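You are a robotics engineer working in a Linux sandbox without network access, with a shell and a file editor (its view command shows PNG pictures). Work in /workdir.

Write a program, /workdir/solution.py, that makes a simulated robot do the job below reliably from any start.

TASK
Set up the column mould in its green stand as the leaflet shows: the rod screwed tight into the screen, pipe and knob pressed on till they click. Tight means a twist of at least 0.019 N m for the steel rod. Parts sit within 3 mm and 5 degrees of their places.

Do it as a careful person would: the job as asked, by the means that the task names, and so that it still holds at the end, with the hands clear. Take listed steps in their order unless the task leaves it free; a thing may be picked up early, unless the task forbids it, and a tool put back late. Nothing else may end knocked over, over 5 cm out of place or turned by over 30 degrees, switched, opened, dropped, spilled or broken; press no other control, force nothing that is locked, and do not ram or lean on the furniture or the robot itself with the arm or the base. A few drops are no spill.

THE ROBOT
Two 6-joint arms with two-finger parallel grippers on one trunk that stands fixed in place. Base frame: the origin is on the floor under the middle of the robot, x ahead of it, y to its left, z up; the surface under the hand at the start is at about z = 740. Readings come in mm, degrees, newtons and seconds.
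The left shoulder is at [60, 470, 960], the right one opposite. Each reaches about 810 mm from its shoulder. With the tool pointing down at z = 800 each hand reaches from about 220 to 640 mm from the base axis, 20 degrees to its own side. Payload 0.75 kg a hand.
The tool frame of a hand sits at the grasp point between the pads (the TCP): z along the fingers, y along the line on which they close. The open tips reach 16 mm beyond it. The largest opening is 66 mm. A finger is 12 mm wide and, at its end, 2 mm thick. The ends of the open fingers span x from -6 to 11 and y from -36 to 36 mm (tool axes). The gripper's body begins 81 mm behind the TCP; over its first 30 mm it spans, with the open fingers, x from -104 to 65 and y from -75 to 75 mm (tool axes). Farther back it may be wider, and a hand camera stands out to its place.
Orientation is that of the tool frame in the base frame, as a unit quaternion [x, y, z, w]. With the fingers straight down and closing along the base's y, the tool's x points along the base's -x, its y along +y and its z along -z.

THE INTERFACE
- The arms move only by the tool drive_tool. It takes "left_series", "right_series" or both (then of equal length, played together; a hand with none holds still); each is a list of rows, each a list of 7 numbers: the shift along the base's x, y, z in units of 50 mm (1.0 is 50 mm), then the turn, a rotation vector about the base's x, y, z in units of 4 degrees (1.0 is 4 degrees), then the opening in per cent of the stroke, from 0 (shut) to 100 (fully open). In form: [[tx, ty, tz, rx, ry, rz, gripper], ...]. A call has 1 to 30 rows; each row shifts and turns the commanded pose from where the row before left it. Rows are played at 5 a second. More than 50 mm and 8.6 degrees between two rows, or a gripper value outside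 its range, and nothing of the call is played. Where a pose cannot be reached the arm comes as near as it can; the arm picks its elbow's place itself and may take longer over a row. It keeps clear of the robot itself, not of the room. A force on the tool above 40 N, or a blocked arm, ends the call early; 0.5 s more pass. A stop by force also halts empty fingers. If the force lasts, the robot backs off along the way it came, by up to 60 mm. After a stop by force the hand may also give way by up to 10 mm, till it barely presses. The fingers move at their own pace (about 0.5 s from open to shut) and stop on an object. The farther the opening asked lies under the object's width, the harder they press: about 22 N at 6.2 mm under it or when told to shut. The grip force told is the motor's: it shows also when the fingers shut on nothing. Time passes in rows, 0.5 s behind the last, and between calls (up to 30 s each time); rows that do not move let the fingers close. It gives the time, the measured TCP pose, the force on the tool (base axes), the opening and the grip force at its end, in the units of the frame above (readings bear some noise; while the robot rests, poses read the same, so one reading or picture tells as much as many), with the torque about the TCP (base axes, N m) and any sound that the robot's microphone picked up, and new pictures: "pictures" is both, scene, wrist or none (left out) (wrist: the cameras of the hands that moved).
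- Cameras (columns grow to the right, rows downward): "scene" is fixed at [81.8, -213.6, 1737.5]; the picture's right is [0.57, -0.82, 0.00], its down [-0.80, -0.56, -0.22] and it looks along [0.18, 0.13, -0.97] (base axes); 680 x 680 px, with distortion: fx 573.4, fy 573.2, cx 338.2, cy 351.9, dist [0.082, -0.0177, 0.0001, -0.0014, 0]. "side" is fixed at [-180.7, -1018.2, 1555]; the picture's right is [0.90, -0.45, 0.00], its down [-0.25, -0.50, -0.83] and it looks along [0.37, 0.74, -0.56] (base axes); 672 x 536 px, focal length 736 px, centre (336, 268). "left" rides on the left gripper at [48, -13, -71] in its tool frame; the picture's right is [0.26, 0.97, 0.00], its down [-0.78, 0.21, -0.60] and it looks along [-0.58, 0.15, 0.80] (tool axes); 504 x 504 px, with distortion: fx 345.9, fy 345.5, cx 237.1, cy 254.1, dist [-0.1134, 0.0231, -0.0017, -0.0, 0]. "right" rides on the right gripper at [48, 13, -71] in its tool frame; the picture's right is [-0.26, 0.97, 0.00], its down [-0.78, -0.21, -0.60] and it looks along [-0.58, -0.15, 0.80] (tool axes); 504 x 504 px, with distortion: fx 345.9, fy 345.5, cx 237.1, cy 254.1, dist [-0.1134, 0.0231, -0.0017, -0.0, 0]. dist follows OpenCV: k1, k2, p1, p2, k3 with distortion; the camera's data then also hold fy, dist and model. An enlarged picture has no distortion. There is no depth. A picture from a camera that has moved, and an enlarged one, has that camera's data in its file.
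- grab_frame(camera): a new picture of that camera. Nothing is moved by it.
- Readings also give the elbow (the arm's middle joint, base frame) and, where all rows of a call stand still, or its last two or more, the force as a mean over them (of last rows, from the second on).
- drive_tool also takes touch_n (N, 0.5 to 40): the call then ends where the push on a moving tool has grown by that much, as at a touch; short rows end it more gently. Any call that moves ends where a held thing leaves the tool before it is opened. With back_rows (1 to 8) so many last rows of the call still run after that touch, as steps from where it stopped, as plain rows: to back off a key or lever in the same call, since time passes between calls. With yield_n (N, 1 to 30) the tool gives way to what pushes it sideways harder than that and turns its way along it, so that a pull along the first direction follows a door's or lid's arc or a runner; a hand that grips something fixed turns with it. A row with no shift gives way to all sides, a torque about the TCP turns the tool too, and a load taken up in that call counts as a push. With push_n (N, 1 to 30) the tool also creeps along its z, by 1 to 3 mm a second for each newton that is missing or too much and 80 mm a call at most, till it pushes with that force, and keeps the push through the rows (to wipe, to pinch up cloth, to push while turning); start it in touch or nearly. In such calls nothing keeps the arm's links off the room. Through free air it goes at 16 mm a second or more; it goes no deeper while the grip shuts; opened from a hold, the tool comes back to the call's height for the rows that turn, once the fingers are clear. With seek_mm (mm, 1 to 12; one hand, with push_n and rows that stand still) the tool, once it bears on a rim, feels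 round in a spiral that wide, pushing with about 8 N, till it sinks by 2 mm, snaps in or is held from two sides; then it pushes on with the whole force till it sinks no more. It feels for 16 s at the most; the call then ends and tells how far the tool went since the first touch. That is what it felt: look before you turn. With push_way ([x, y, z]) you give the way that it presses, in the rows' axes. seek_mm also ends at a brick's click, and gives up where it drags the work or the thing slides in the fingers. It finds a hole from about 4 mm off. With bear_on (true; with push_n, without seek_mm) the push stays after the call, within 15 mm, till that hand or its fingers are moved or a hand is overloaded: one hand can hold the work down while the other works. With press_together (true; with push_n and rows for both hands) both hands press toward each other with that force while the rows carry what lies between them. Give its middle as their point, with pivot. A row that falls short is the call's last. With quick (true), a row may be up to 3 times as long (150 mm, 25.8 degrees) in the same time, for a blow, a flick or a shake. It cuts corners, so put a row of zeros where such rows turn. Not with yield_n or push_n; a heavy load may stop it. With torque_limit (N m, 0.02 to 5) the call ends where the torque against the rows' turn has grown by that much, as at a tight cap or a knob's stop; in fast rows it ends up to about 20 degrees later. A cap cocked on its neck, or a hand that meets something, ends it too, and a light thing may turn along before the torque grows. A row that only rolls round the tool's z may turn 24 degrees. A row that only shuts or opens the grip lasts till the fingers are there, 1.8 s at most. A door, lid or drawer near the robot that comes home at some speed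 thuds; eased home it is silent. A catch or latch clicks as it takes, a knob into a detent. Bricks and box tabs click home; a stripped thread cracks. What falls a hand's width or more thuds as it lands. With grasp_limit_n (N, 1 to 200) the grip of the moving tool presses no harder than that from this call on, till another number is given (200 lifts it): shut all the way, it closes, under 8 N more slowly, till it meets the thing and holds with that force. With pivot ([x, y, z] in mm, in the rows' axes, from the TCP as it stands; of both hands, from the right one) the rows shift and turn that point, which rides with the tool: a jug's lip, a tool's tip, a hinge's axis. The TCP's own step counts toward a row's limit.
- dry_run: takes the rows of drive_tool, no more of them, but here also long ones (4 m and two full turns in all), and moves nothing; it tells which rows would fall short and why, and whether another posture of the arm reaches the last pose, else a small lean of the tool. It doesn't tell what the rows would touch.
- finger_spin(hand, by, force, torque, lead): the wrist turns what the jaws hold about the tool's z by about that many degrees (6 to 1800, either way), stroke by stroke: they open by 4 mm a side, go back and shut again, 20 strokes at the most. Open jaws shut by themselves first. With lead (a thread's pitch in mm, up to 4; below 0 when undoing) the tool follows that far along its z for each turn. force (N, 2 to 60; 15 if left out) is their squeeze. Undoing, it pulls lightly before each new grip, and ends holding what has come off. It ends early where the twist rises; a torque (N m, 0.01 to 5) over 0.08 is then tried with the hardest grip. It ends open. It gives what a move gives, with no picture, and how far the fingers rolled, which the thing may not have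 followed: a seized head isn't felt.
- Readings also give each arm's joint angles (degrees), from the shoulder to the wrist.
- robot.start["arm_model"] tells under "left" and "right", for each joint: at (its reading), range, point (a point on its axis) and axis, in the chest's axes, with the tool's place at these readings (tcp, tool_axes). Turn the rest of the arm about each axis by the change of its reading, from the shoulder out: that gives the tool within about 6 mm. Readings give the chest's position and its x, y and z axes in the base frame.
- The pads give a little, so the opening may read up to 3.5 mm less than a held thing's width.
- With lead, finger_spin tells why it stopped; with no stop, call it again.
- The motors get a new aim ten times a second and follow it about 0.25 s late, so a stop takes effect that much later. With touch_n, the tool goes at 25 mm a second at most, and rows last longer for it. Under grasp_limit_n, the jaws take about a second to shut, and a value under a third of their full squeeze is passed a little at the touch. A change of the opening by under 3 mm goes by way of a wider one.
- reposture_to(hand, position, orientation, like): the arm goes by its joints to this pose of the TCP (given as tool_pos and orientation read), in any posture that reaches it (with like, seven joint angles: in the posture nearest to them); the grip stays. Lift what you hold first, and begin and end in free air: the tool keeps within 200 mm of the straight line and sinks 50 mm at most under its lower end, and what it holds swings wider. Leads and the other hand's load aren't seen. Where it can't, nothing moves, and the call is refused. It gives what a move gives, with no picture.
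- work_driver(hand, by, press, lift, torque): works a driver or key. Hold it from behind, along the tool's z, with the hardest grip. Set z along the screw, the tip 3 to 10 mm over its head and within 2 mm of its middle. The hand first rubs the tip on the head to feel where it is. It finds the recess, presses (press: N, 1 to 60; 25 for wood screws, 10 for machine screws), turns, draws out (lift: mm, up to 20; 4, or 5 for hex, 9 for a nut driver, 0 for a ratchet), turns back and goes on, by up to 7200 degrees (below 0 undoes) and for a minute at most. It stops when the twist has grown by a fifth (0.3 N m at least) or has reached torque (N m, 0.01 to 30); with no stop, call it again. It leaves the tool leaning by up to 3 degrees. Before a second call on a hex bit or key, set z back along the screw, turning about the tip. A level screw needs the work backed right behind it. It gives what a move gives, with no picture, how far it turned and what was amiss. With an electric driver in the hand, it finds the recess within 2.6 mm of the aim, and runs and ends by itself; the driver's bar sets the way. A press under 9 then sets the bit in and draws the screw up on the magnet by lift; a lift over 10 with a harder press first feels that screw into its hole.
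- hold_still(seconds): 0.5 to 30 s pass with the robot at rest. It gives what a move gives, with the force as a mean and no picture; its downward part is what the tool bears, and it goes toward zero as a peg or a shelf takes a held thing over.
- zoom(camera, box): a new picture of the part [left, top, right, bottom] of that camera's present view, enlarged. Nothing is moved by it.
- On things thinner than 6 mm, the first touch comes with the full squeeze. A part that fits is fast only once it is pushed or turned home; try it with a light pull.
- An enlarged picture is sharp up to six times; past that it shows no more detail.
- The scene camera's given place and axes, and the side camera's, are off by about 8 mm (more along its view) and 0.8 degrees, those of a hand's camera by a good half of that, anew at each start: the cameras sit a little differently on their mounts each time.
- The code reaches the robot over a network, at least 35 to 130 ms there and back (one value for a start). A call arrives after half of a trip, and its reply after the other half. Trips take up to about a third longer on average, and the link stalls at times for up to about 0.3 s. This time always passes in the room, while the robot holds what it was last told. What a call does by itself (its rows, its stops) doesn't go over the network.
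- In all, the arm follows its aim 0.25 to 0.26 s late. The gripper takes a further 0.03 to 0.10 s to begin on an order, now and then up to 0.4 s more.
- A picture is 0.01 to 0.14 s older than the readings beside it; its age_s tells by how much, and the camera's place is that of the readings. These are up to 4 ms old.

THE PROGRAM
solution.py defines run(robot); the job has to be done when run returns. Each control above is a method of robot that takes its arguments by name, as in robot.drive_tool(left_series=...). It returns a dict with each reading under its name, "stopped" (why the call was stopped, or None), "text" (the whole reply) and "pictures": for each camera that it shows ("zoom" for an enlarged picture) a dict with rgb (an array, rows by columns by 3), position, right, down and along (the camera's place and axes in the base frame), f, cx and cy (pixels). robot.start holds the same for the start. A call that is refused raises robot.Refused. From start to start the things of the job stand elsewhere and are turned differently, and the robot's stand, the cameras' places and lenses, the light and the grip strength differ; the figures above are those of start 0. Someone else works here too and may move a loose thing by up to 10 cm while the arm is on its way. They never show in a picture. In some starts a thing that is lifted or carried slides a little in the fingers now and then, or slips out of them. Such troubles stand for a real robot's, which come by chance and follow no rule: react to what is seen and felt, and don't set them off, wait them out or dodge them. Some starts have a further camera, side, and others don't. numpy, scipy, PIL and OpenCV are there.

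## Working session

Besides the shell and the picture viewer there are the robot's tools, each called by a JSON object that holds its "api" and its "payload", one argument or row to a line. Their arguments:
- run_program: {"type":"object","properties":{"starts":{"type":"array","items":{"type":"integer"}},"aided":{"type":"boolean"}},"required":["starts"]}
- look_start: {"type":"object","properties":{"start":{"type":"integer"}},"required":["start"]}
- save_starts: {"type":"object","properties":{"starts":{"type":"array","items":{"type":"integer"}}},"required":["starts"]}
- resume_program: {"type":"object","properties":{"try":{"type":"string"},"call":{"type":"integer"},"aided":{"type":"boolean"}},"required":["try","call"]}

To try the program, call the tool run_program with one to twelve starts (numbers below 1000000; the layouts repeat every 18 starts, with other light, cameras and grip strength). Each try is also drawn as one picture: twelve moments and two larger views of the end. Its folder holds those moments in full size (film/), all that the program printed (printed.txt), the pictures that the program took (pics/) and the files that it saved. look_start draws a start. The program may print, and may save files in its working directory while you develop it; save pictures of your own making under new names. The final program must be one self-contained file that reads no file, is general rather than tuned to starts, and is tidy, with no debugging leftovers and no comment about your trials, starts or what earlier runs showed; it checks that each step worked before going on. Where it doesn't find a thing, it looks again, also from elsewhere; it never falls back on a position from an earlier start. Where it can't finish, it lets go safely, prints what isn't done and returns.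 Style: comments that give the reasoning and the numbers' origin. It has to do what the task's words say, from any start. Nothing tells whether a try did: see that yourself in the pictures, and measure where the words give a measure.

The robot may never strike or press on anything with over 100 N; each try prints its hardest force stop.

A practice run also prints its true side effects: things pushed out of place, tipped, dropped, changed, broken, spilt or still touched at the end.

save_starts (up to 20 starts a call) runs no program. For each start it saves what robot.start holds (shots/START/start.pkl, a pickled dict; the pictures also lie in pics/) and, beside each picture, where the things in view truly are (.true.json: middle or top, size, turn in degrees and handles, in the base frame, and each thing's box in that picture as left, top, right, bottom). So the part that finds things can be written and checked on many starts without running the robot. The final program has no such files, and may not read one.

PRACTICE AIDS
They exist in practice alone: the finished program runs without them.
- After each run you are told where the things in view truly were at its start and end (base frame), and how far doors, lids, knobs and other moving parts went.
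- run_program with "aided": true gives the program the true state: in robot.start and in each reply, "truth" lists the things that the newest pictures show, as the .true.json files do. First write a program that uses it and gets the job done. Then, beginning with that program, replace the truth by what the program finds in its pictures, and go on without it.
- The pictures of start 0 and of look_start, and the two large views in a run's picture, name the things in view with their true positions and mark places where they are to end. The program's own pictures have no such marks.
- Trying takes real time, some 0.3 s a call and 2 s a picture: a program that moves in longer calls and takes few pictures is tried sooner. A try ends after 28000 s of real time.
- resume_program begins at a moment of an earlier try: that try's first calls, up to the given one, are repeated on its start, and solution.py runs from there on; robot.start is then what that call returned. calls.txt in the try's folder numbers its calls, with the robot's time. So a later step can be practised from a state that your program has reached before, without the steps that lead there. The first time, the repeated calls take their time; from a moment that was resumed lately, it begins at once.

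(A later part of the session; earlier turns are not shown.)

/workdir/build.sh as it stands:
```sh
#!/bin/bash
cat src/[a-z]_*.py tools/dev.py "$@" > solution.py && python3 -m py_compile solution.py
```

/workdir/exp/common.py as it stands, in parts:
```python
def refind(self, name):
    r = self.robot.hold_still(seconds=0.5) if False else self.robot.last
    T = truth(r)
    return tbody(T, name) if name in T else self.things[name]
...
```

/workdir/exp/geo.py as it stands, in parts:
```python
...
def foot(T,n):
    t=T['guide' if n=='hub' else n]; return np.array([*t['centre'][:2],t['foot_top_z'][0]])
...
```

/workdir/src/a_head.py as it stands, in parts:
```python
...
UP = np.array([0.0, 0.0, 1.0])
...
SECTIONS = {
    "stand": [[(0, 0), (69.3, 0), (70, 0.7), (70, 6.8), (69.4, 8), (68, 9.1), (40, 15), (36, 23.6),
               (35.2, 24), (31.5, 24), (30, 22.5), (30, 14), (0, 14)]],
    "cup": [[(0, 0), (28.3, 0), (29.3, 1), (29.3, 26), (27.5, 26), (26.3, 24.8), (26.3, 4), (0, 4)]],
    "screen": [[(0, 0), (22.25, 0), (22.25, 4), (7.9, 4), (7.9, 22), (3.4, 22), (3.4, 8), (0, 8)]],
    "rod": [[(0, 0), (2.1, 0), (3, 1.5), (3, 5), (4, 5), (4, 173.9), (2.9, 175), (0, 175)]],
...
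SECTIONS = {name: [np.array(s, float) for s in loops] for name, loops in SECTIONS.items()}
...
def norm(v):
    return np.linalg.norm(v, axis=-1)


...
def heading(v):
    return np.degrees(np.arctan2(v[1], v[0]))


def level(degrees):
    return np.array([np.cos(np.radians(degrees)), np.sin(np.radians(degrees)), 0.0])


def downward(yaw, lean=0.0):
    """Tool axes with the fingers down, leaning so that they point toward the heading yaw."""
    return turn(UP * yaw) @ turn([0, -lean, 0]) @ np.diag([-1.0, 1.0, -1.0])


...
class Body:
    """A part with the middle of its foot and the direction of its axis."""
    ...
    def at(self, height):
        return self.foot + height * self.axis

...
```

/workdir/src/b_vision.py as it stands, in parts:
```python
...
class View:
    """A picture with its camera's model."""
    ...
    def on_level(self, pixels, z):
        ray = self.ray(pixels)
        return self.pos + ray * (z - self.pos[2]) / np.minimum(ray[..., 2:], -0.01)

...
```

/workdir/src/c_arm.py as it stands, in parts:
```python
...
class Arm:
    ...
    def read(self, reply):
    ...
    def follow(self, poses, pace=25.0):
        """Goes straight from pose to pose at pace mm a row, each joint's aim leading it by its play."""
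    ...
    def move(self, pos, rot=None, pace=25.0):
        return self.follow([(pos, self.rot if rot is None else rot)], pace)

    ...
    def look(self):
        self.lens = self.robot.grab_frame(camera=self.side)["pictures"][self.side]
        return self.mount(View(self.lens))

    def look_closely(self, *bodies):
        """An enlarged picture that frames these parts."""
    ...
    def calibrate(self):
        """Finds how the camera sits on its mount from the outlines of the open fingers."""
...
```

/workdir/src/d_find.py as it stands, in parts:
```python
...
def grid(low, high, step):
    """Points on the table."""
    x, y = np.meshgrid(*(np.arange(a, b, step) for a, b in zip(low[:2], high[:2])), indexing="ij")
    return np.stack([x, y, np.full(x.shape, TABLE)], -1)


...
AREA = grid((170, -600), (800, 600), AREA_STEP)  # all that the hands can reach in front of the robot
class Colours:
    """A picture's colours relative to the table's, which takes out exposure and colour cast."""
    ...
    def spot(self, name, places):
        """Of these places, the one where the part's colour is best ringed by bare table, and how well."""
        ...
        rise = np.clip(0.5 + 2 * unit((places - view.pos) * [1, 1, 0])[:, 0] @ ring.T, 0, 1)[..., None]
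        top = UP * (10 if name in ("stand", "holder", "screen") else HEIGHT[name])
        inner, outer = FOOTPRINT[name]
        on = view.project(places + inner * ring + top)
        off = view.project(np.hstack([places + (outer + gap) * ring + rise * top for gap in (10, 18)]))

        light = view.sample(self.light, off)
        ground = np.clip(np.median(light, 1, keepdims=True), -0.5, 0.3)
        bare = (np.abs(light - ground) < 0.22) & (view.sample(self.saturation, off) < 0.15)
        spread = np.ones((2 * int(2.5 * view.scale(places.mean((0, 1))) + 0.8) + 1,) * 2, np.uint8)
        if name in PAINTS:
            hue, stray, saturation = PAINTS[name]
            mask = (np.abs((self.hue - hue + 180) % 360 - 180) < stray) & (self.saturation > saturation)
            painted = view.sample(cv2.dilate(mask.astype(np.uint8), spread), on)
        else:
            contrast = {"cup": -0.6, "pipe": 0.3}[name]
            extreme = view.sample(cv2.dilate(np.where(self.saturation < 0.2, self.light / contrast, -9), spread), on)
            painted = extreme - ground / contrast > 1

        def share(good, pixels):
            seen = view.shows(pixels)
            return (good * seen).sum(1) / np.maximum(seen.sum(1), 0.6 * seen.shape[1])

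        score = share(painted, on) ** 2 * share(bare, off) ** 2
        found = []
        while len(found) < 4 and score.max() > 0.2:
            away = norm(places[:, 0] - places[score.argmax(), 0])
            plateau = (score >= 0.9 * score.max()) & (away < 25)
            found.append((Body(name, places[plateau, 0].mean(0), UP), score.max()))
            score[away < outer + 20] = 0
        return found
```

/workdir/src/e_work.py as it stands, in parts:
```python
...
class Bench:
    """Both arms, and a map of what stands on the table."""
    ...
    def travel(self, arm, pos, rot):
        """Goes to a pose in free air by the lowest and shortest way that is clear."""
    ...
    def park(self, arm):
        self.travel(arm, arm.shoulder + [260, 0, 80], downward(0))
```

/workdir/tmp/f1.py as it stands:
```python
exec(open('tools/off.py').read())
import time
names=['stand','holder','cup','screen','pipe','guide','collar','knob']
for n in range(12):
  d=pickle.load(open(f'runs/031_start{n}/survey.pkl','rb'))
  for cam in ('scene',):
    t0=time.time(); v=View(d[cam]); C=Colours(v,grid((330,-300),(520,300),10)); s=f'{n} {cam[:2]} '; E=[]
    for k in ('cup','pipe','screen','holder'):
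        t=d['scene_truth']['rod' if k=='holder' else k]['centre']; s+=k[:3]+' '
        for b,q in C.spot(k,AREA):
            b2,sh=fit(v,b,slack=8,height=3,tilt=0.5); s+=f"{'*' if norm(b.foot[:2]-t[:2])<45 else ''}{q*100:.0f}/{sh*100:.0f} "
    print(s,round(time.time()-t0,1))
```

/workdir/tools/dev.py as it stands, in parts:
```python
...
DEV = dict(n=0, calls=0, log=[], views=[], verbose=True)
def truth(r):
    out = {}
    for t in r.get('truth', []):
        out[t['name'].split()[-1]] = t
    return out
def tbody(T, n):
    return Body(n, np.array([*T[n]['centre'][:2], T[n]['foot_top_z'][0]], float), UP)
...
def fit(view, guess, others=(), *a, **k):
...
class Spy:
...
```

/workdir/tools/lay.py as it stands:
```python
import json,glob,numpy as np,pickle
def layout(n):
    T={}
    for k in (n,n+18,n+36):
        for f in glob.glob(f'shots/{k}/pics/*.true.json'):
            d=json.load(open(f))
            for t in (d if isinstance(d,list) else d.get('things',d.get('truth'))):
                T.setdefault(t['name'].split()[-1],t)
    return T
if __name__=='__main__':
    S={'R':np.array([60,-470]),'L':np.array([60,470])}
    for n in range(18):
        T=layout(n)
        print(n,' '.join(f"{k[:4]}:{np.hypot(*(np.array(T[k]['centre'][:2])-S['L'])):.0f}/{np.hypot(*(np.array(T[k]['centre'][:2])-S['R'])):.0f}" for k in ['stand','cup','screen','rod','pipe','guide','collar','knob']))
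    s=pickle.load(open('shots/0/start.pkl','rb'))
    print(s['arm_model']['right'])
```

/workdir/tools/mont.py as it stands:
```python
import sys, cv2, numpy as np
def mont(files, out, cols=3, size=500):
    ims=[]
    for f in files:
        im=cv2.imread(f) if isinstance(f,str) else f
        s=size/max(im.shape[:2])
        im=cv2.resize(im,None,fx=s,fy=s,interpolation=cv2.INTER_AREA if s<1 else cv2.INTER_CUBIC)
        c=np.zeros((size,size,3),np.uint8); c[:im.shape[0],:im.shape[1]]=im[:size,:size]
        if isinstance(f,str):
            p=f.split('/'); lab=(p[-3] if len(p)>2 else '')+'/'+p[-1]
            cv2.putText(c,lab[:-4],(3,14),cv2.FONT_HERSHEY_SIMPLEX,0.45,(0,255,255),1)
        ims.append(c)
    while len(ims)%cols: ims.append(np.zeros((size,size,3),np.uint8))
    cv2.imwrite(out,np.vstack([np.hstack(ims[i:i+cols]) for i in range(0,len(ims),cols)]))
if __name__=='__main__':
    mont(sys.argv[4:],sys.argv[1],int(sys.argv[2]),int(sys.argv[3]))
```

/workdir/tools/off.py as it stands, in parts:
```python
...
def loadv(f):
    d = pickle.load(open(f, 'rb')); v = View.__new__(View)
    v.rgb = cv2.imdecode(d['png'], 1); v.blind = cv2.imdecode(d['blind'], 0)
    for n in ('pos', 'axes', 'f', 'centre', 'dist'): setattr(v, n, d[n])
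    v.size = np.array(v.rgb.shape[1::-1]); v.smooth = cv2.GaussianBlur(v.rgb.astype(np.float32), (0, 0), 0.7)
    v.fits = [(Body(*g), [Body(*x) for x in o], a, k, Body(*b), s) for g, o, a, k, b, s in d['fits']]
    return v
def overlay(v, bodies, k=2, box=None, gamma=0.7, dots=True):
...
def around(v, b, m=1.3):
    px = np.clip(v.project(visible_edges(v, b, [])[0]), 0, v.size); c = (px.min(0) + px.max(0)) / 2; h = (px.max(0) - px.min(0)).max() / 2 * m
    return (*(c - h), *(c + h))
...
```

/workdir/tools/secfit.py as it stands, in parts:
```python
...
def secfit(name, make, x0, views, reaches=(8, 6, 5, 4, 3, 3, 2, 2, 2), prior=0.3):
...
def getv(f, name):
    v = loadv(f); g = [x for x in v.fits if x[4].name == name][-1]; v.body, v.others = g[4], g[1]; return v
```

View /workdir/tmp/a.png

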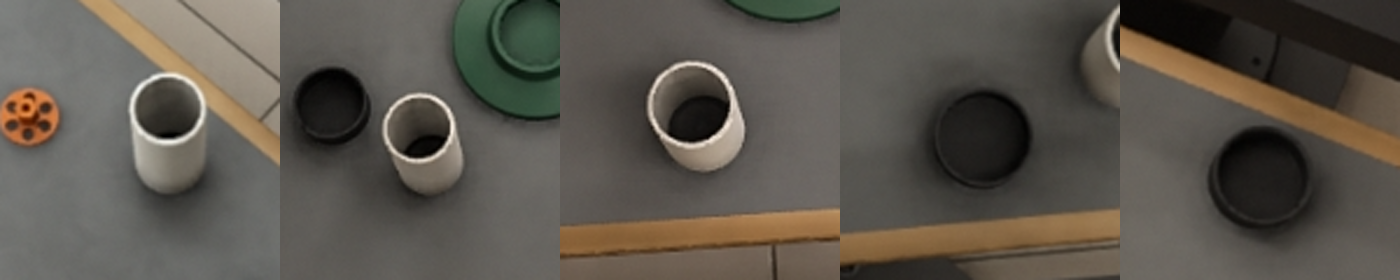

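```bash
cd /workdir; python3 - <<'EOF'
s=open('src/d_find.py').read()
s=s.replace("(np.abs(light - ground) < 0.22)","(np.abs(light - ground + 0.07) < 0.27)")
s=s.replace('"pipe": 0.3}','"pipe": 0.4}').replace("share(painted, on) ** 2 * share(bare, off) ** 2","share(painted, on) ** 3 * share(bare, off) ** 1.5")
open('src/d_find.py','w').write(s)
EOF
python3 tmp/f1.py
cat > tmp/f2.py <<'EOF'
exec(open('tools/off.py').read())
from lay import layout
names=['stand','holder','cup','screen','pipe','guide','collar','knob']
from multiprocessing import Pool
def job(n):
  d=pickle.load(open(f'shots/{n}/start.pkl','rb'))['pictures']; T=layout(n%18); out=[]
  for cam in ('scene','side'):
    v=View(d[cam]); C=Colours(v,grid((330,-300),(520,300),10))
    for k in names:
      for b,q in C.spot(k,AREA):
        b,sh=fit(v,b,slack=8,height=3,tilt=0.5)
        e=norm(b.foot[:2]-T['rod' if k=='holder' else k]['centre'][:2]); out.append((cam,k,e<(45 if cam=='scene' else 90),q*sh**2,n))
  return out
R=sum(Pool(2).map(job,range(40)),[])
for cam in ('scene','side'):
  for k in names:
    t=np.array([r[3] for r in R if r[:3]==(cam,k,True)]); f=sorted([(round(r[3],2),r[4]) for r in R if r[:3]==(cam,k,False)])[::-1]
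    print(cam,k,len(t),np.percentile(t,[10,25,50]),[(float(a),b) for a,b in f[:4]])
EOF
python3 tmp/f2.py
```

```text
0 sc cup *100/96 52/45 28/46 pip *100/97 57/38 49/38 40/43 scr *100/100 hol *100/86  2.0
1 sc cup *82/74 21/36 21/34 pip *100/100 42/17 38/27 29/31 scr *100/100 hol *100/79  1.9
2 sc cup *94/77 30/54 21/28 pip *73/100 45/40 40/32 40/40 scr *100/95 21/65 hol *100/83  2.1
3 sc cup *100/92 pip *97/100 45/45 35/60 21/33 scr *100/100 hol *100/74  1.5
4 sc cup *100/73 31/43 pip *100/99 40/41 38/29 35/37 scr *82/100 hol *100/85  2.1
5 sc cup *100/76 pip *97/99 45/30 33/34 scr *100/100 hol *100/81  1.6
6 sc cup *100/80 57/55 pip *100/97 49/42 47/27 45/41 scr *100/100 29/54 21/55 hol *100/77 23/50  2.1
7 sc cup *91/78 82/42 pip *100/100 54/44 47/41 42/37 scr *100/100 hol *97/90  1.9
8 sc cup *100/89 pip *100/96 54/24 42/28 40/21 scr *100/100 hol *100/86  2.0
9 sc cup *100/70 23/22 pip 45/33 *41/96 38/30 35/30 scr *100/100 23/42 hol *100/94  1.9
10 sc cup *91/62 pip *94/93 54/20 47/22 45/36 scr *100/100 hol *100/81  1.9
11 sc cup *100/65 54/51 pip *100/97 57/24 54/38 47/32 scr *94/100 hol *100/78  1.8
scene stand 37 [0.3  0.48 0.66] []
scene holder 28 [0.17 0.37 0.53] []
scene cup 35 [0.32 0.45 0.59] [(0.18, 29), (0.17, 20), (0.16, 6), (0.15, 32)]
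scene screen 37 [0.66 0.85 1.  ] [(0.15, 36), (0.15, 15), (0.13, 33), (0.12, 18)]
scene pipe 30 [0.37 0.71 0.91] [(0.14, 26), (0.13, 3), (0.12, 25), (0.1, 19)]
scene guide 28 [0.24 0.55 0.71] []
scene collar 41 [0.2  0.76 0.89] []
scene knob 36 [0.33 0.42 0.61] [(0.16, 18), (0.14, 4)]
side stand 38 [0.63 0.8  0.85] []
side holder 39 [0.39 0.46 0.56] [(0.27, 5), (0.13, 14), (0.11, 35), (0.1, 4)]
side cup 41 [0.4  0.63 0.8 ] [(0.33, 3), (0.21, 36), (0.21, 24), (0.2, 23)]
side screen 43 [0.17 0.56 0.82] [(0.22, 23), (0.21, 31), (0.2, 33), (0.2, 32)]
side pipe 54 [0.1  0.14 0.58] [(0.16, 34), (0.16, 32), (0.14, 33), (0.14, 13)]
side guide 40 [0.7  0.79 0.81] []
side collar 48 [0.12 0.4  0.92] []
side knob 40 [0.59 0.79 0.86] [(0.35, 12), (0.34, 20), (0.2, 11)]
```

```bash
cd /workdir; cat > exp/k1.py <<'EOF'
def run(robot):
    robot = Spy(robot); B = Bench(robot); DEV['verbose'] = False
    for a in (B.left, B.right):
        a.calibrate(); a.follow([(np.r_[a.pos[:2], max(a.pos[2], 1040)], a.rot), (a.shoulder + [260, 0, 80], downward(0))], 32)
    T = truth(robot.grab_frame(camera='scene')); B.things = {n: tbody(T, n) for n in SECTIONS if n in T}
    out = ''
    for arm, name, lean in ((B.left, 'collar', 25), (B.right, 'guide', 0)):
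        b = B.things[name]; rot = downward(heading(b.foot - arm.shoulder), lean); back = level(heading(b.foot - arm.shoulder)) * (45 if lean else 15)
        B.travel(arm, b.at(230) - back, rot)
        for h in (170, 120, 70):
            arm.move(b.at(h) - back, rot, 10); v = arm.look()
            g, q = fit(v, B.refind(name), slack=25, height=15, tilt=6); g, q = fit(arm.look_closely(g), g, slack=4, tilt=5)
            out += f"{arm.side[0]} h{h} off {np.round(g.at(20) - B.refind(name).at(20), 1)} tilt {np.degrees(g.axis[:2]).round(1)} q{q:.2f} lead {arm.lead[1]:.2f}\n"
        B.park(arm)
    open('out.txt', 'w').write(out)
EOF
./build.sh exp/common.py exp/k1.py
```

```text
(no output)
```

{"api": "run_program", "payload": {
  "starts": [1,3,5,8,9,11],
  "aided": true
}}

```text
start 1: the program ran to its end; ended at 41 s after 27 calls; force stops 0; side effects: none; picture: runs/032_start1/film.png
truly, at the start (base frame, mm): iron stand middle [478.0, -4.0, 752.0], turned 169.0 degrees; end cup middle [258.0, 116.0, 753.0], turned -80.0 degrees; flower screen middle [454.0, 143.0, 751.0], turned 154.0 degrees; rod guide middle [282.0, -155.0, 750.0], turned 98.0 degrees; pouring collar middle [324.0, -20.0, 760.0], turned 128.0 degrees; steel rod middle [402.0, -166.0, 843.0], turned -64.0 degrees; mould pipe middle [519.0, 241.0, 795.0], turned -150.0 degrees; pull knob middle [303.0, -290.0, 751.0], turned -174.0 degrees; rod holder middle [402.0, -166.0, 764.0], turned -64.0 degrees
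truly, at the end (base frame, mm): iron stand middle [478.0, -4.0, 752.0], turned 169.0 degrees; end cup middle [258.0, 116.0, 753.0], turned -80.0 degrees; flower screen middle [454.0, 143.0, 751.0], turned 154.0 degrees; rod guide middle [282.0, -155.0, 750.0], turned 98.0 degrees; pouring collar middle [324.0, -20.0, 760.0], turned 128.0 degrees; steel rod middle [402.0, -166.0, 843.0], turned -64.0 degrees; mould pipe middle [519.0, 241.0, 795.0], turned -150.0 degrees; pull knob middle [303.0, -290.0, 751.0], turned -174.0 degrees; rod holder middle [402.0, -166.0, 764.0], turned -64.0 degrees

start 3: the program ran to its end; ended at 37 s after 27 calls; force stops 0; side effects: none; picture: runs/032_start3/film.png
truly, at the start (base frame, mm): iron stand middle [419.0, 3.0, 752.0], turned -86.0 degrees; end cup middle [277.0, 58.0, 753.0], turned -159.0 degrees; flower screen middle [443.0, -141.0, 751.0], turned -19.0 degrees; rod guide middle [392.0, -310.0, 750.0], turned 89.0 degrees; pouring collar middle [303.0, 180.0, 760.0], turned -100.0 degrees; steel rod middle [539.0, -170.0, 843.0], turned -100.0 degrees; mould pipe middle [436.0, 149.0, 795.0], turned -25.0 degrees; pull knob middle [258.0, -81.0, 751.0], turned 78.0 degrees; rod holder middle [539.0, -170.0, 764.0], turned -100.0 degrees
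truly, at the end (base frame, mm): iron stand middle [419.0, 3.0, 752.0], turned -86.0 degrees; end cup middle [277.0, 58.0, 753.0], turned -159.0 degrees; flower screen middle [443.0, -141.0, 751.0], turned -19.0 degrees; rod guide middle [392.0, -310.0, 750.0], turned 89.0 degrees; pouring collar middle [303.0, 180.0, 760.0], turned -100.0 degrees; steel rod middle [539.0, -170.0, 843.0], turned -100.0 degrees; mould pipe middle [436.0, 149.0, 795.0], turned -25.0 degrees; pull knob middle [258.0, -81.0, 751.0], turned 78.0 degrees

start 5: the program ran to its end; ended at 37 s after 27 calls; force stops 0; side effects: none; picture: runs/032_start5/film.png
truly, at the start (base frame, mm): iron stand middle [457.0, 19.0, 752.0], turned 169.0 degrees; end cup middle [316.0, -73.0, 753.0], turned -75.0 degrees; flower screen middle [417.0, -312.0, 751.0], turned -47.0 degrees; rod guide middle [318.0, -181.0, 750.0], turned 105.0 degrees; pouring collar middle [405.0, 264.0, 760.0], turned 122.0 degrees; steel rod middle [438.0, -178.0, 843.0], turned -124.0 degrees; mould pipe middle [321.0, 83.0, 795.0], turned -156.0 degrees; pull knob middle [614.0, -70.0, 751.0], turned -53.0 degrees; rod holder middle [438.0, -178.0, 764.0], turned -124.0 degrees
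truly, at the end (base frame, mm): iron stand middle [457.0, 19.0, 752.0], turned 169.0 degrees; end cup middle [316.0, -73.0, 753.0], turned -75.0 degrees; flower screen middle [417.0, -312.0, 751.0], turned -47.0 degrees; rod guide middle [318.0, -181.0, 750.0], turned 105.0 degrees; pouring collar middle [405.0, 264.0, 760.0], turned 122.0 degrees; steel rod middle [438.0, -178.0, 843.0], turned -124.0 degrees; mould pipe middle [321.0, 83.0, 795.0], turned -156.0 degrees; pull knob middle [614.0, -70.0, 751.0], turned -53.0 degrees; rod holder middle [438.0, -178.0, 764.0], turned -124.0 degrees

start 8: the program ran to its end; ended at 35 s after 27 calls; force stops 0; side effects: none; picture: runs/032_start8/film.png
truly, at the start (base frame, mm): iron stand middle [288.0, -54.0, 752.0], turned 114.0 degrees; end cup middle [440.0, 46.0, 753.0], turned -88.0 degrees; flower screen middle [365.0, 135.0, 751.0], turned -171.0 degrees; rod guide middle [388.0, -366.0, 750.0], turned 148.0 degrees; pouring collar middle [343.0, 249.0, 760.0], turned -16.0 degrees; steel rod middle [404.0, -213.0, 843.0], turned -100.0 degrees; mould pipe middle [435.0, -104.0, 795.0], turned 56.0 degrees; pull knob middle [309.0, -215.0, 751.0], turned 167.0 degrees; rod holder middle [404.0, -213.0, 764.0], turned -100.0 degrees; column mould leaflet middle [614.0, -38.0, 873.0], turned -88.0 degrees
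truly, at the end (base frame, mm): iron stand middle [288.0, -54.0, 752.0], turned 114.0 degrees; end cup middle [440.0, 46.0, 753.0], turned -88.0 degrees; flower screen middle [365.0, 135.0, 751.0], turned -171.0 degrees; rod guide middle [388.0, -366.0, 750.0], turned 148.0 degrees; pouring collar middle [270.0, 303.0, 760.0], turned -7.0 degrees; steel rod middle [404.0, -213.0, 843.0], turned -100.0 degrees; mould pipe middle [435.0, -104.0, 795.0], turned 56.0 degrees; pull knob middle [309.0, -215.0, 751.0], turned 167.0 degrees; rod holder middle [404.0, -213.0, 764.0], turned -100.0 degrees

start 9: the program ran to its end; ended at 37 s after 27 calls; force stops 0; side effects: none; picture: runs/032_start9/film.png
truly, at the start (base frame, mm): iron stand middle [532.0, -97.0, 752.0], turned -127.0 degrees; end cup middle [379.0, -32.0, 753.0], turned 88.0 degrees; flower screen middle [363.0, -268.0, 751.0], turned -140.0 degrees; rod guide middle [541.0, -398.0, 750.0], turned -133.0 degrees; pouring collar middle [418.0, 162.0, 760.0], turned 52.0 degrees; steel rod middle [596.0, -273.0, 843.0], turned -115.0 degrees; mould pipe middle [318.0, -164.0, 795.0], turned -48.0 degrees; pull knob middle [461.0, -311.0, 751.0], turned -77.0 degrees; rod holder middle [596.0, -273.0, 764.0], turned -115.0 degrees
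truly, at the end (base frame, mm): iron stand middle [532.0, -97.0, 752.0], turned -127.0 degrees; end cup middle [379.0, -32.0, 753.0], turned 88.0 degrees; flower screen middle [363.0, -268.0, 751.0], turned -140.0 degrees; rod guide middle [541.0, -398.0, 750.0], turned -133.0 degrees; pouring collar middle [418.0, 162.0, 760.0], turned 52.0 degrees; steel rod middle [596.0, -273.0, 843.0], turned -115.0 degrees; mould pipe middle [318.0, -164.0, 795.0], turned -48.0 degrees; pull knob middle [461.0, -311.0, 751.0], turned -77.0 degrees; rod holder middle [596.0, -273.0, 764.0], turned -115.0 degrees

start 11: the program ran to its end; ended at 37 s after 27 calls; force stops 0; side effects: none; picture: runs/032_start11/film.png
truly, at the start (base frame, mm): iron stand middle [327.0, 44.0, 752.0], turned 102.0 degrees; end cup middle [314.0, -121.0, 753.0], turned -103.0 degrees; flower screen middle [256.0, -340.0, 751.0], turned -76.0 degrees; rod guide middle [423.0, -90.0, 750.0], turned -93.0 degrees; pouring collar middle [342.0, 225.0, 760.0], turned 122.0 degrees; steel rod middle [452.0, -242.0, 843.0], turned -119.0 degrees; mould pipe middle [482.0, 135.0, 795.0], turned -173.0 degrees; pull knob middle [258.0, -211.0, 751.0], turned -130.0 degrees; rod holder middle [452.0, -242.0, 764.0], turned -119.0 degrees; column mould leaflet middle [704.0, -91.0, 873.0], turned -72.0 degrees
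truly, at the end (base frame, mm): iron stand middle [327.0, 44.0, 752.0], turned 102.0 degrees; end cup middle [314.0, -121.0, 753.0], turned -103.0 degrees; flower screen middle [256.0, -340.0, 751.0], turned -76.0 degrees; rod guide middle [423.0, -90.0, 750.0], turned -93.0 degrees; pouring collar middle [380.0, 258.0, 760.0], turned 122.0 degrees; steel rod middle [452.0, -242.0, 843.0], turned -119.0 degrees; mould pipe middle [482.0, 135.0, 795.0], turned -173.0 degrees; pull knob middle [258.0, -211.0, 751.0], turned -130.0 degrees; rod holder middle [452.0, -242.0, 764.0], turned -119.0 degrees
```

```bash
cd /workdir; tail -n 10 runs/032*/out.txt
```

```text
==> runs/032_start1/out.txt <==
l h170 off [ 1.   5.5 -2.7] tilt [ 0.8 -1.2] q0.95 lead 0.96
l h120 off [ 2.2  4.8 -2.4] tilt [ 0.7 -1.1] q0.88 lead 0.76
l h70 off [ 3.5  3.6 -2.2] tilt [ 0.6 -1.1] q0.98 lead 1.06
r h170 off [ 7.   1.7 -1.6] tilt [-2.4  0.9] q0.95 lead 0.87
r h120 off [ 4.2  2.5 -1.8] tilt [-2.4  0.9] q0.96 lead 0.74
r h70 off [ 1.   3.6 -2. ] tilt [-2.2  0.7] q0.95 lead 0.86

==> runs/032_start11/out.txt <==
l h170 off [ 2.6  1.8 -3.5] tilt [-0.5 -2.4] q0.87 lead 0.69
l h120 off [-0.5 -3.1 -3.3] tilt [-0.5 -1.9] q0.84 lead 0.79
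l h70 off [-2.  -9.9 -2. ] tilt [-0.  -1.2] q0.99 lead 0.58
r h170 off [-1.5  7.3  4.5] tilt [ 0.2 -2. ] q0.94 lead 0.91
r h120 off [-1.1  5.5  2.4] tilt [ 0.2 -1.9] q0.96 lead 0.79
r h70 off [-1.   4.1  2.2] tilt [ 0.2 -1.9] q0.97 lead 0.98

==> runs/032_start3/out.txt <==
l h170 off [ 3.9 -9.7  3.6] tilt [-3.4  0.1] q0.97 lead 0.71
l h120 off [ -0.1 -10.3   4.4] tilt [-3.3  0.4] q0.87 lead 0.63
l h70 off [-3.  -9.1  4.2] tilt [-3.3  0.3] q0.99 lead 0.70
r h170 off [ 3.1 -3.4  0.4] tilt [-0.8  1.2] q0.93 lead 0.80
r h120 off [ 2.3 -1.9  0.1] tilt [-0.7  1.1] q0.94 lead 0.71
r h70 off [ 1.1 -0.3  0. ] tilt [-0.7  1.1] q0.94 lead 0.74

==> runs/032_start5/out.txt <==
l h170 off [ 0.3 -2.7 -0.7] tilt [1.3 2.1] q0.89 lead 0.51
l h120 off [ 2.   0.4 -0.8] tilt [1.1 1.9] q0.87 lead 0.59
l h70 off [ 4.1  2.8 -0.4] tilt [1.  1.7] q0.99 lead 0.65
r h170 off [-2.6 -5.3  0.2] tilt [1.3 0.5] q0.94 lead 0.83
r h120 off [-0.9 -5.1  0.1] tilt [1.2 0.5] q0.95 lead 0.93
r h70 off [ 0.7 -5.4 -0.4] tilt [1.3 0.6] q0.96 lead 0.99

==> runs/032_start8/out.txt <==
l h170 off [-0.4 -4.9  0.2] tilt [1.4 2.5] q0.97 lead 0.62
l h120 off [ 2.  -1.   0.3] tilt [1.1 2.2] q0.85 lead 0.64
l h70 off [ 3.2 -4.  -7.1] tilt [1.1 2. ] q0.95 lead 0.54
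r h170 off [-0.9 -4.4  0. ] tilt [0.6 1.3] q0.90 lead 0.83
r h120 off [-0.4 -2.7  0. ] tilt [0.5 1.3] q0.93 lead 0.85
r h70 off [-0.1 -0.8 -0.5] tilt [0.6 1.1] q0.94 lead 0.91

==> runs/032_start9/out.txt <==
l h170 off [ 0.8 -4.5  0. ] tilt [1.1 1.8] q0.88 lead 0.84
l h120 off [ 2.7 -1.9  0.9] tilt [0.8 1.8] q0.86 lead 0.91
l h70 off [3.5 0.4 0.6] tilt [0.7 1.7] q0.99 lead 0.83
r h170 off [-2.5 -3.4  0.2] tilt [1.1 0.9] q0.90 lead 1.00
r h120 off [-2.1 -2.3  0.1] tilt [1.1 0.9] q0.92 lead 0.87
r h70 off [-1.1 -1.6 -0. ] tilt [1.1 0.8] q0.94 lead 1.07
```

```bash
cd /workdir; python3 - <<'EOF'
import pickle,numpy as np
S=[pickle.load(open(f'shots/{n}/start.pkl','rb')) for n in range(58)]
H=np.array([s[k+'_tool_pos'] for s in S for k in ('left','right')]).reshape(-1,2,3)
print(H.min(0),H.max(0),np.linalg.norm(H[:,0]-H[:,1],axis=1).min())
print(np.hypot(H[:,0,0]-60,H[:,0,1]-470).max(),np.hypot(H[:,1,0]-60,H[:,1,1]+470).max())
print(np.ptp([s['chest position'] for s in S],axis=0), min(min(s['left_width'],s['right_width']) for s in S))
EOF
cat > tmp/g.py <<'EOF'
exec(open('tools/secfit.py').read())
# holder boss from views of run 030
ims=[];V=[]
for t,px in (('0059',(205,168)),('0107',(60,425))):
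    v=loadv(f'runs/030_start15/v{t}.pkl'); v.others=[]
    g=Body('holder',v.on_level(np.array(px,float),788)-48*UP,UP); v.body,q=fit(v,g,slack=12,height=4,tilt=1); print(v.body,q); V.append(v)
def holder(r0,r1,c,rh):
    return [[(0,12),(r0,12),(r1,48-c),(r1-.293*c,48-.293*c),(r1-c,48),(rh,48),(rh,16),(0,16)]]
B=secfit('holder',holder,[18,16,2,4.6],V,prior=3)
ims=[overlay(v,[b],k=3,box=around(v,b)) for v,b in zip(V,B)]
V=[getv(f'runs/030_start15/v{t}.pkl','knob') for t in ('0112','0121','0123')]
def knob(r0,h1,h2,c,H):
    return [[(0,0),(r0,0),(r0,h1),(14,h2),(14,H-c),(14-.134*c,H-.5*c),(14-.5*c,H-.134*c),(14-c,H),(0,H)]]
B=secfit('knob',knob,[11,8,9,3.8,22],V,prior=1)
ims+=[overlay(v,[b],k=2) for v,b in list(zip(V,B))[1:2]]
mont(ims,'tmp/a.png',3,400)
EOF
python3 tmp/g.py
```

```text
[[ 265.6   29.7  975.1]
 [ 262.8 -394.   951.5]] [[ 451.6  354.8 1081.7]
 [ 445.2  -31.3 1081. ]] 206.03846728220435
526.3567706413588 527.1593497226431
[0.5 0.4 0.5] 65.7
Body(name='holder', foot=array([ 417.82, -174.82,  736.11]), axis=array([-0.01,  0.01,  1.  ])) 0.7602739726027398
Body(name='holder', foot=array([ 414.69, -171.36,  742.24]), axis=array([0.  , 0.01, 1.  ])) 0.8013698630136986
{'r0': 20.25, 'r1': 18.18, 'c': 1.88, 'rh': 5.1} [0.97, 0.94]
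[[9.0, -19.5, -28.6], [13.1, -25.5, -30.8]]
{'r0': 11.01, 'h1': 8.0, 'h2': 8.96, 'c': 3.62, 'H': 21.77} [0.99, 0.99, 0.99]
[[-0.1, -0.0, 0.2], [-0.2, -0.0, 0.3], [-0.1, -0.2, 0.3]]
```

View /workdir/tmp/a.png

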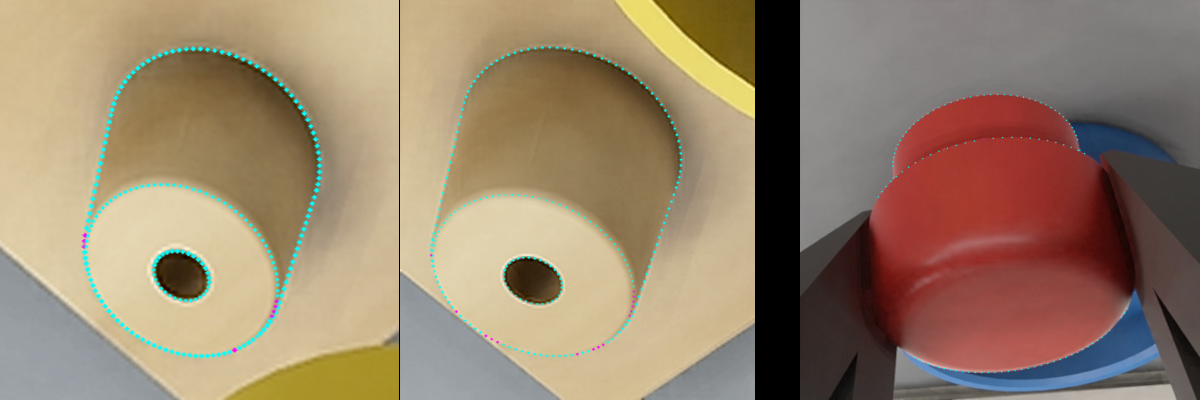

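```bash
cd /workdir && ls && ls src exp tools && wc -l src/* && cat src/a_head.py
```

```text
__pycache__
build.sh
exp
pics
runs
shots
show.sh
solution.py
src
start0
tmp
tools
exp:
base0.py
common.py
fing.py
geo.py
k1.py
kin0.py
l.py
o.py
p.py
p2.py
p3.py
p4.py
s1.py
t1.py
t10.py
t2.py
t3.py
t4.py
t5.py
t6.py
t7.py
t8.py
t9.py
vis0.py

src:
a_head.py
b_vision.py
c_arm.py
d_find.py
e_work.py

tools:
dev.py
lay.py
mont.py
off.py
secfit.py
  107 src/a_head.py
  219 src/b_vision.py
  271 src/c_arm.py
   69 src/d_find.py
  104 src/e_work.py
  770 total
"""Sets up the column mould in its stand, in the order of the leaflet."""
from dataclasses import dataclass, replace

import cv2
import numpy as np
from scipy.spatial.transform import Rotation

TABLE = 740.0
UP = np.array([0.0, 0.0, 1.0])

# Every part is a solid of revolution. These are the half sections as (radius, height over the
# foot) in mm, counter-clockwise, measured on enlarged pictures of the kit.
SECTIONS = {
    "stand": [[(0, 0), (69.3, 0), (70, 0.7), (70, 6.8), (69.4, 8), (68, 9.1), (40, 15), (36, 23.6),
               (35.2, 24), (31.5, 24), (30, 22.5), (30, 14), (0, 14)]],
    "cup": [[(0, 0), (28.3, 0), (29.3, 1), (29.3, 26), (27.5, 26), (26.3, 24.8), (26.3, 4), (0, 4)]],
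    "screen": [[(0, 0), (22.25, 0), (22.25, 4), (7.9, 4), (7.9, 22), (3.4, 22), (3.4, 8), (0, 8)]],
    "rod": [[(0, 0), (2.1, 0), (3, 1.5), (3, 5), (4, 5), (4, 173.9), (2.9, 175), (0, 175)]],
    "pipe": [[(23, 0), (25, 0), (26, 1), (26, 109), (25, 110), (23, 110)]],
    "guide": [[(27.5, 0), (29.3, 0), (29.3, 19.9), (29, 20.6), (28.2, 20.9), (20.9, 20.9), (19.9, 19.9),
               (19.9, 10), (26.3, 10), (26.3, 1.2)],
              [(5.9, 10), (8.5, 10), (8.5, 12.9), (4.75, 12.9), (4.75, 11.2)]],
    "collar": [[(16.5, 0), (19.6, 0), (19.6, 10), (29.5, 26.4), (29.5, 39.5), (26.9, 39.5), (26.9, 26.4),
                (16.5, 10)]],
    "knob": [[(0, 0), (11, 0), (11, 8), (14, 9), (14, 18.2), (13.5, 20.1), (12.1, 21.5), (10.2, 22), (0, 22)]],
    "holder": [[(0, 12), (18, 12), (16, 47), (15, 48), (4.6, 48), (4.6, 16), (0, 16)]],
}
SECTIONS = {name: [np.array(s, float) for s in loops] for name, loops in SECTIONS.items()}
RADIUS = {name: loops[0][:, 0].max() for name, loops in SECTIONS.items()}
HEIGHT = {name: loops[0][:, 1].max() for name, loops in SECTIONS.items()}


class Trouble(Exception):
    """A step did not work."""


# ---------------------------------------------------------------- geometry

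def unit(v):
    v = np.asarray(v, float)
    return v / np.maximum(np.linalg.norm(v, axis=-1, keepdims=True), 1e-12)


def norm(v):
    return np.linalg.norm(v, axis=-1)


def turn(degrees):
    """Rotation matrix of a rotation vector."""
    return Rotation.from_rotvec(degrees, degrees=True).as_matrix()


def turn_of(matrix):
    return Rotation.from_matrix(matrix).as_rotvec(degrees=True)


def angle(a, b):
    return np.degrees(np.arctan2(norm(np.cross(a, b)), np.dot(a, b)))


def swing(a, b):
    """The least rotation that takes direction a to direction b."""
    return turn(unit(np.cross(a, b)) * angle(a, b))


def basis(axis):
    """Rows: two directions across the axis, then the axis."""
    u = unit(np.cross([0, 1, 0] if abs(axis[1]) < 0.9 else [1, 0, 0], axis))
    return np.array([u, np.cross(axis, u), axis])


def heading(v):
    return np.degrees(np.arctan2(v[1], v[0]))


def level(degrees):
    return np.array([np.cos(np.radians(degrees)), np.sin(np.radians(degrees)), 0.0])


def downward(yaw, lean=0.0):
    """Tool axes with the fingers down, leaning so that they point toward the heading yaw."""
    return turn(UP * yaw) @ turn([0, -lean, 0]) @ np.diag([-1.0, 1.0, -1.0])


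@dataclass(frozen=True, eq=False)
class Body:
    """A part with the middle of its foot and the direction of its axis."""
    name: str
    foot: np.ndarray
    axis: np.ndarray

    def at(self, height):
        return self.foot + height * self.axis

    def moved(self, shift, rotation=np.eye(3)):
        return Body(self.name, rotation @ self.foot + shift, rotation @ self.axis)

    def surface(self, margin=0.0):
        """Points on a cylinder round the part."""
        ring = np.array([level(a) for a in range(0, 360, 20)]) @ basis(self.axis) * (RADIUS[self.name] + margin)
        return np.vstack([ring + self.at(h) for h in np.linspace(0, HEIGHT[self.name], 4)])

    def offset(self, point):
        """A point's vector from the axis, and its height over the foot."""
        height = (point - self.foot) @ self.axis
        return point - self.at(height), height
```

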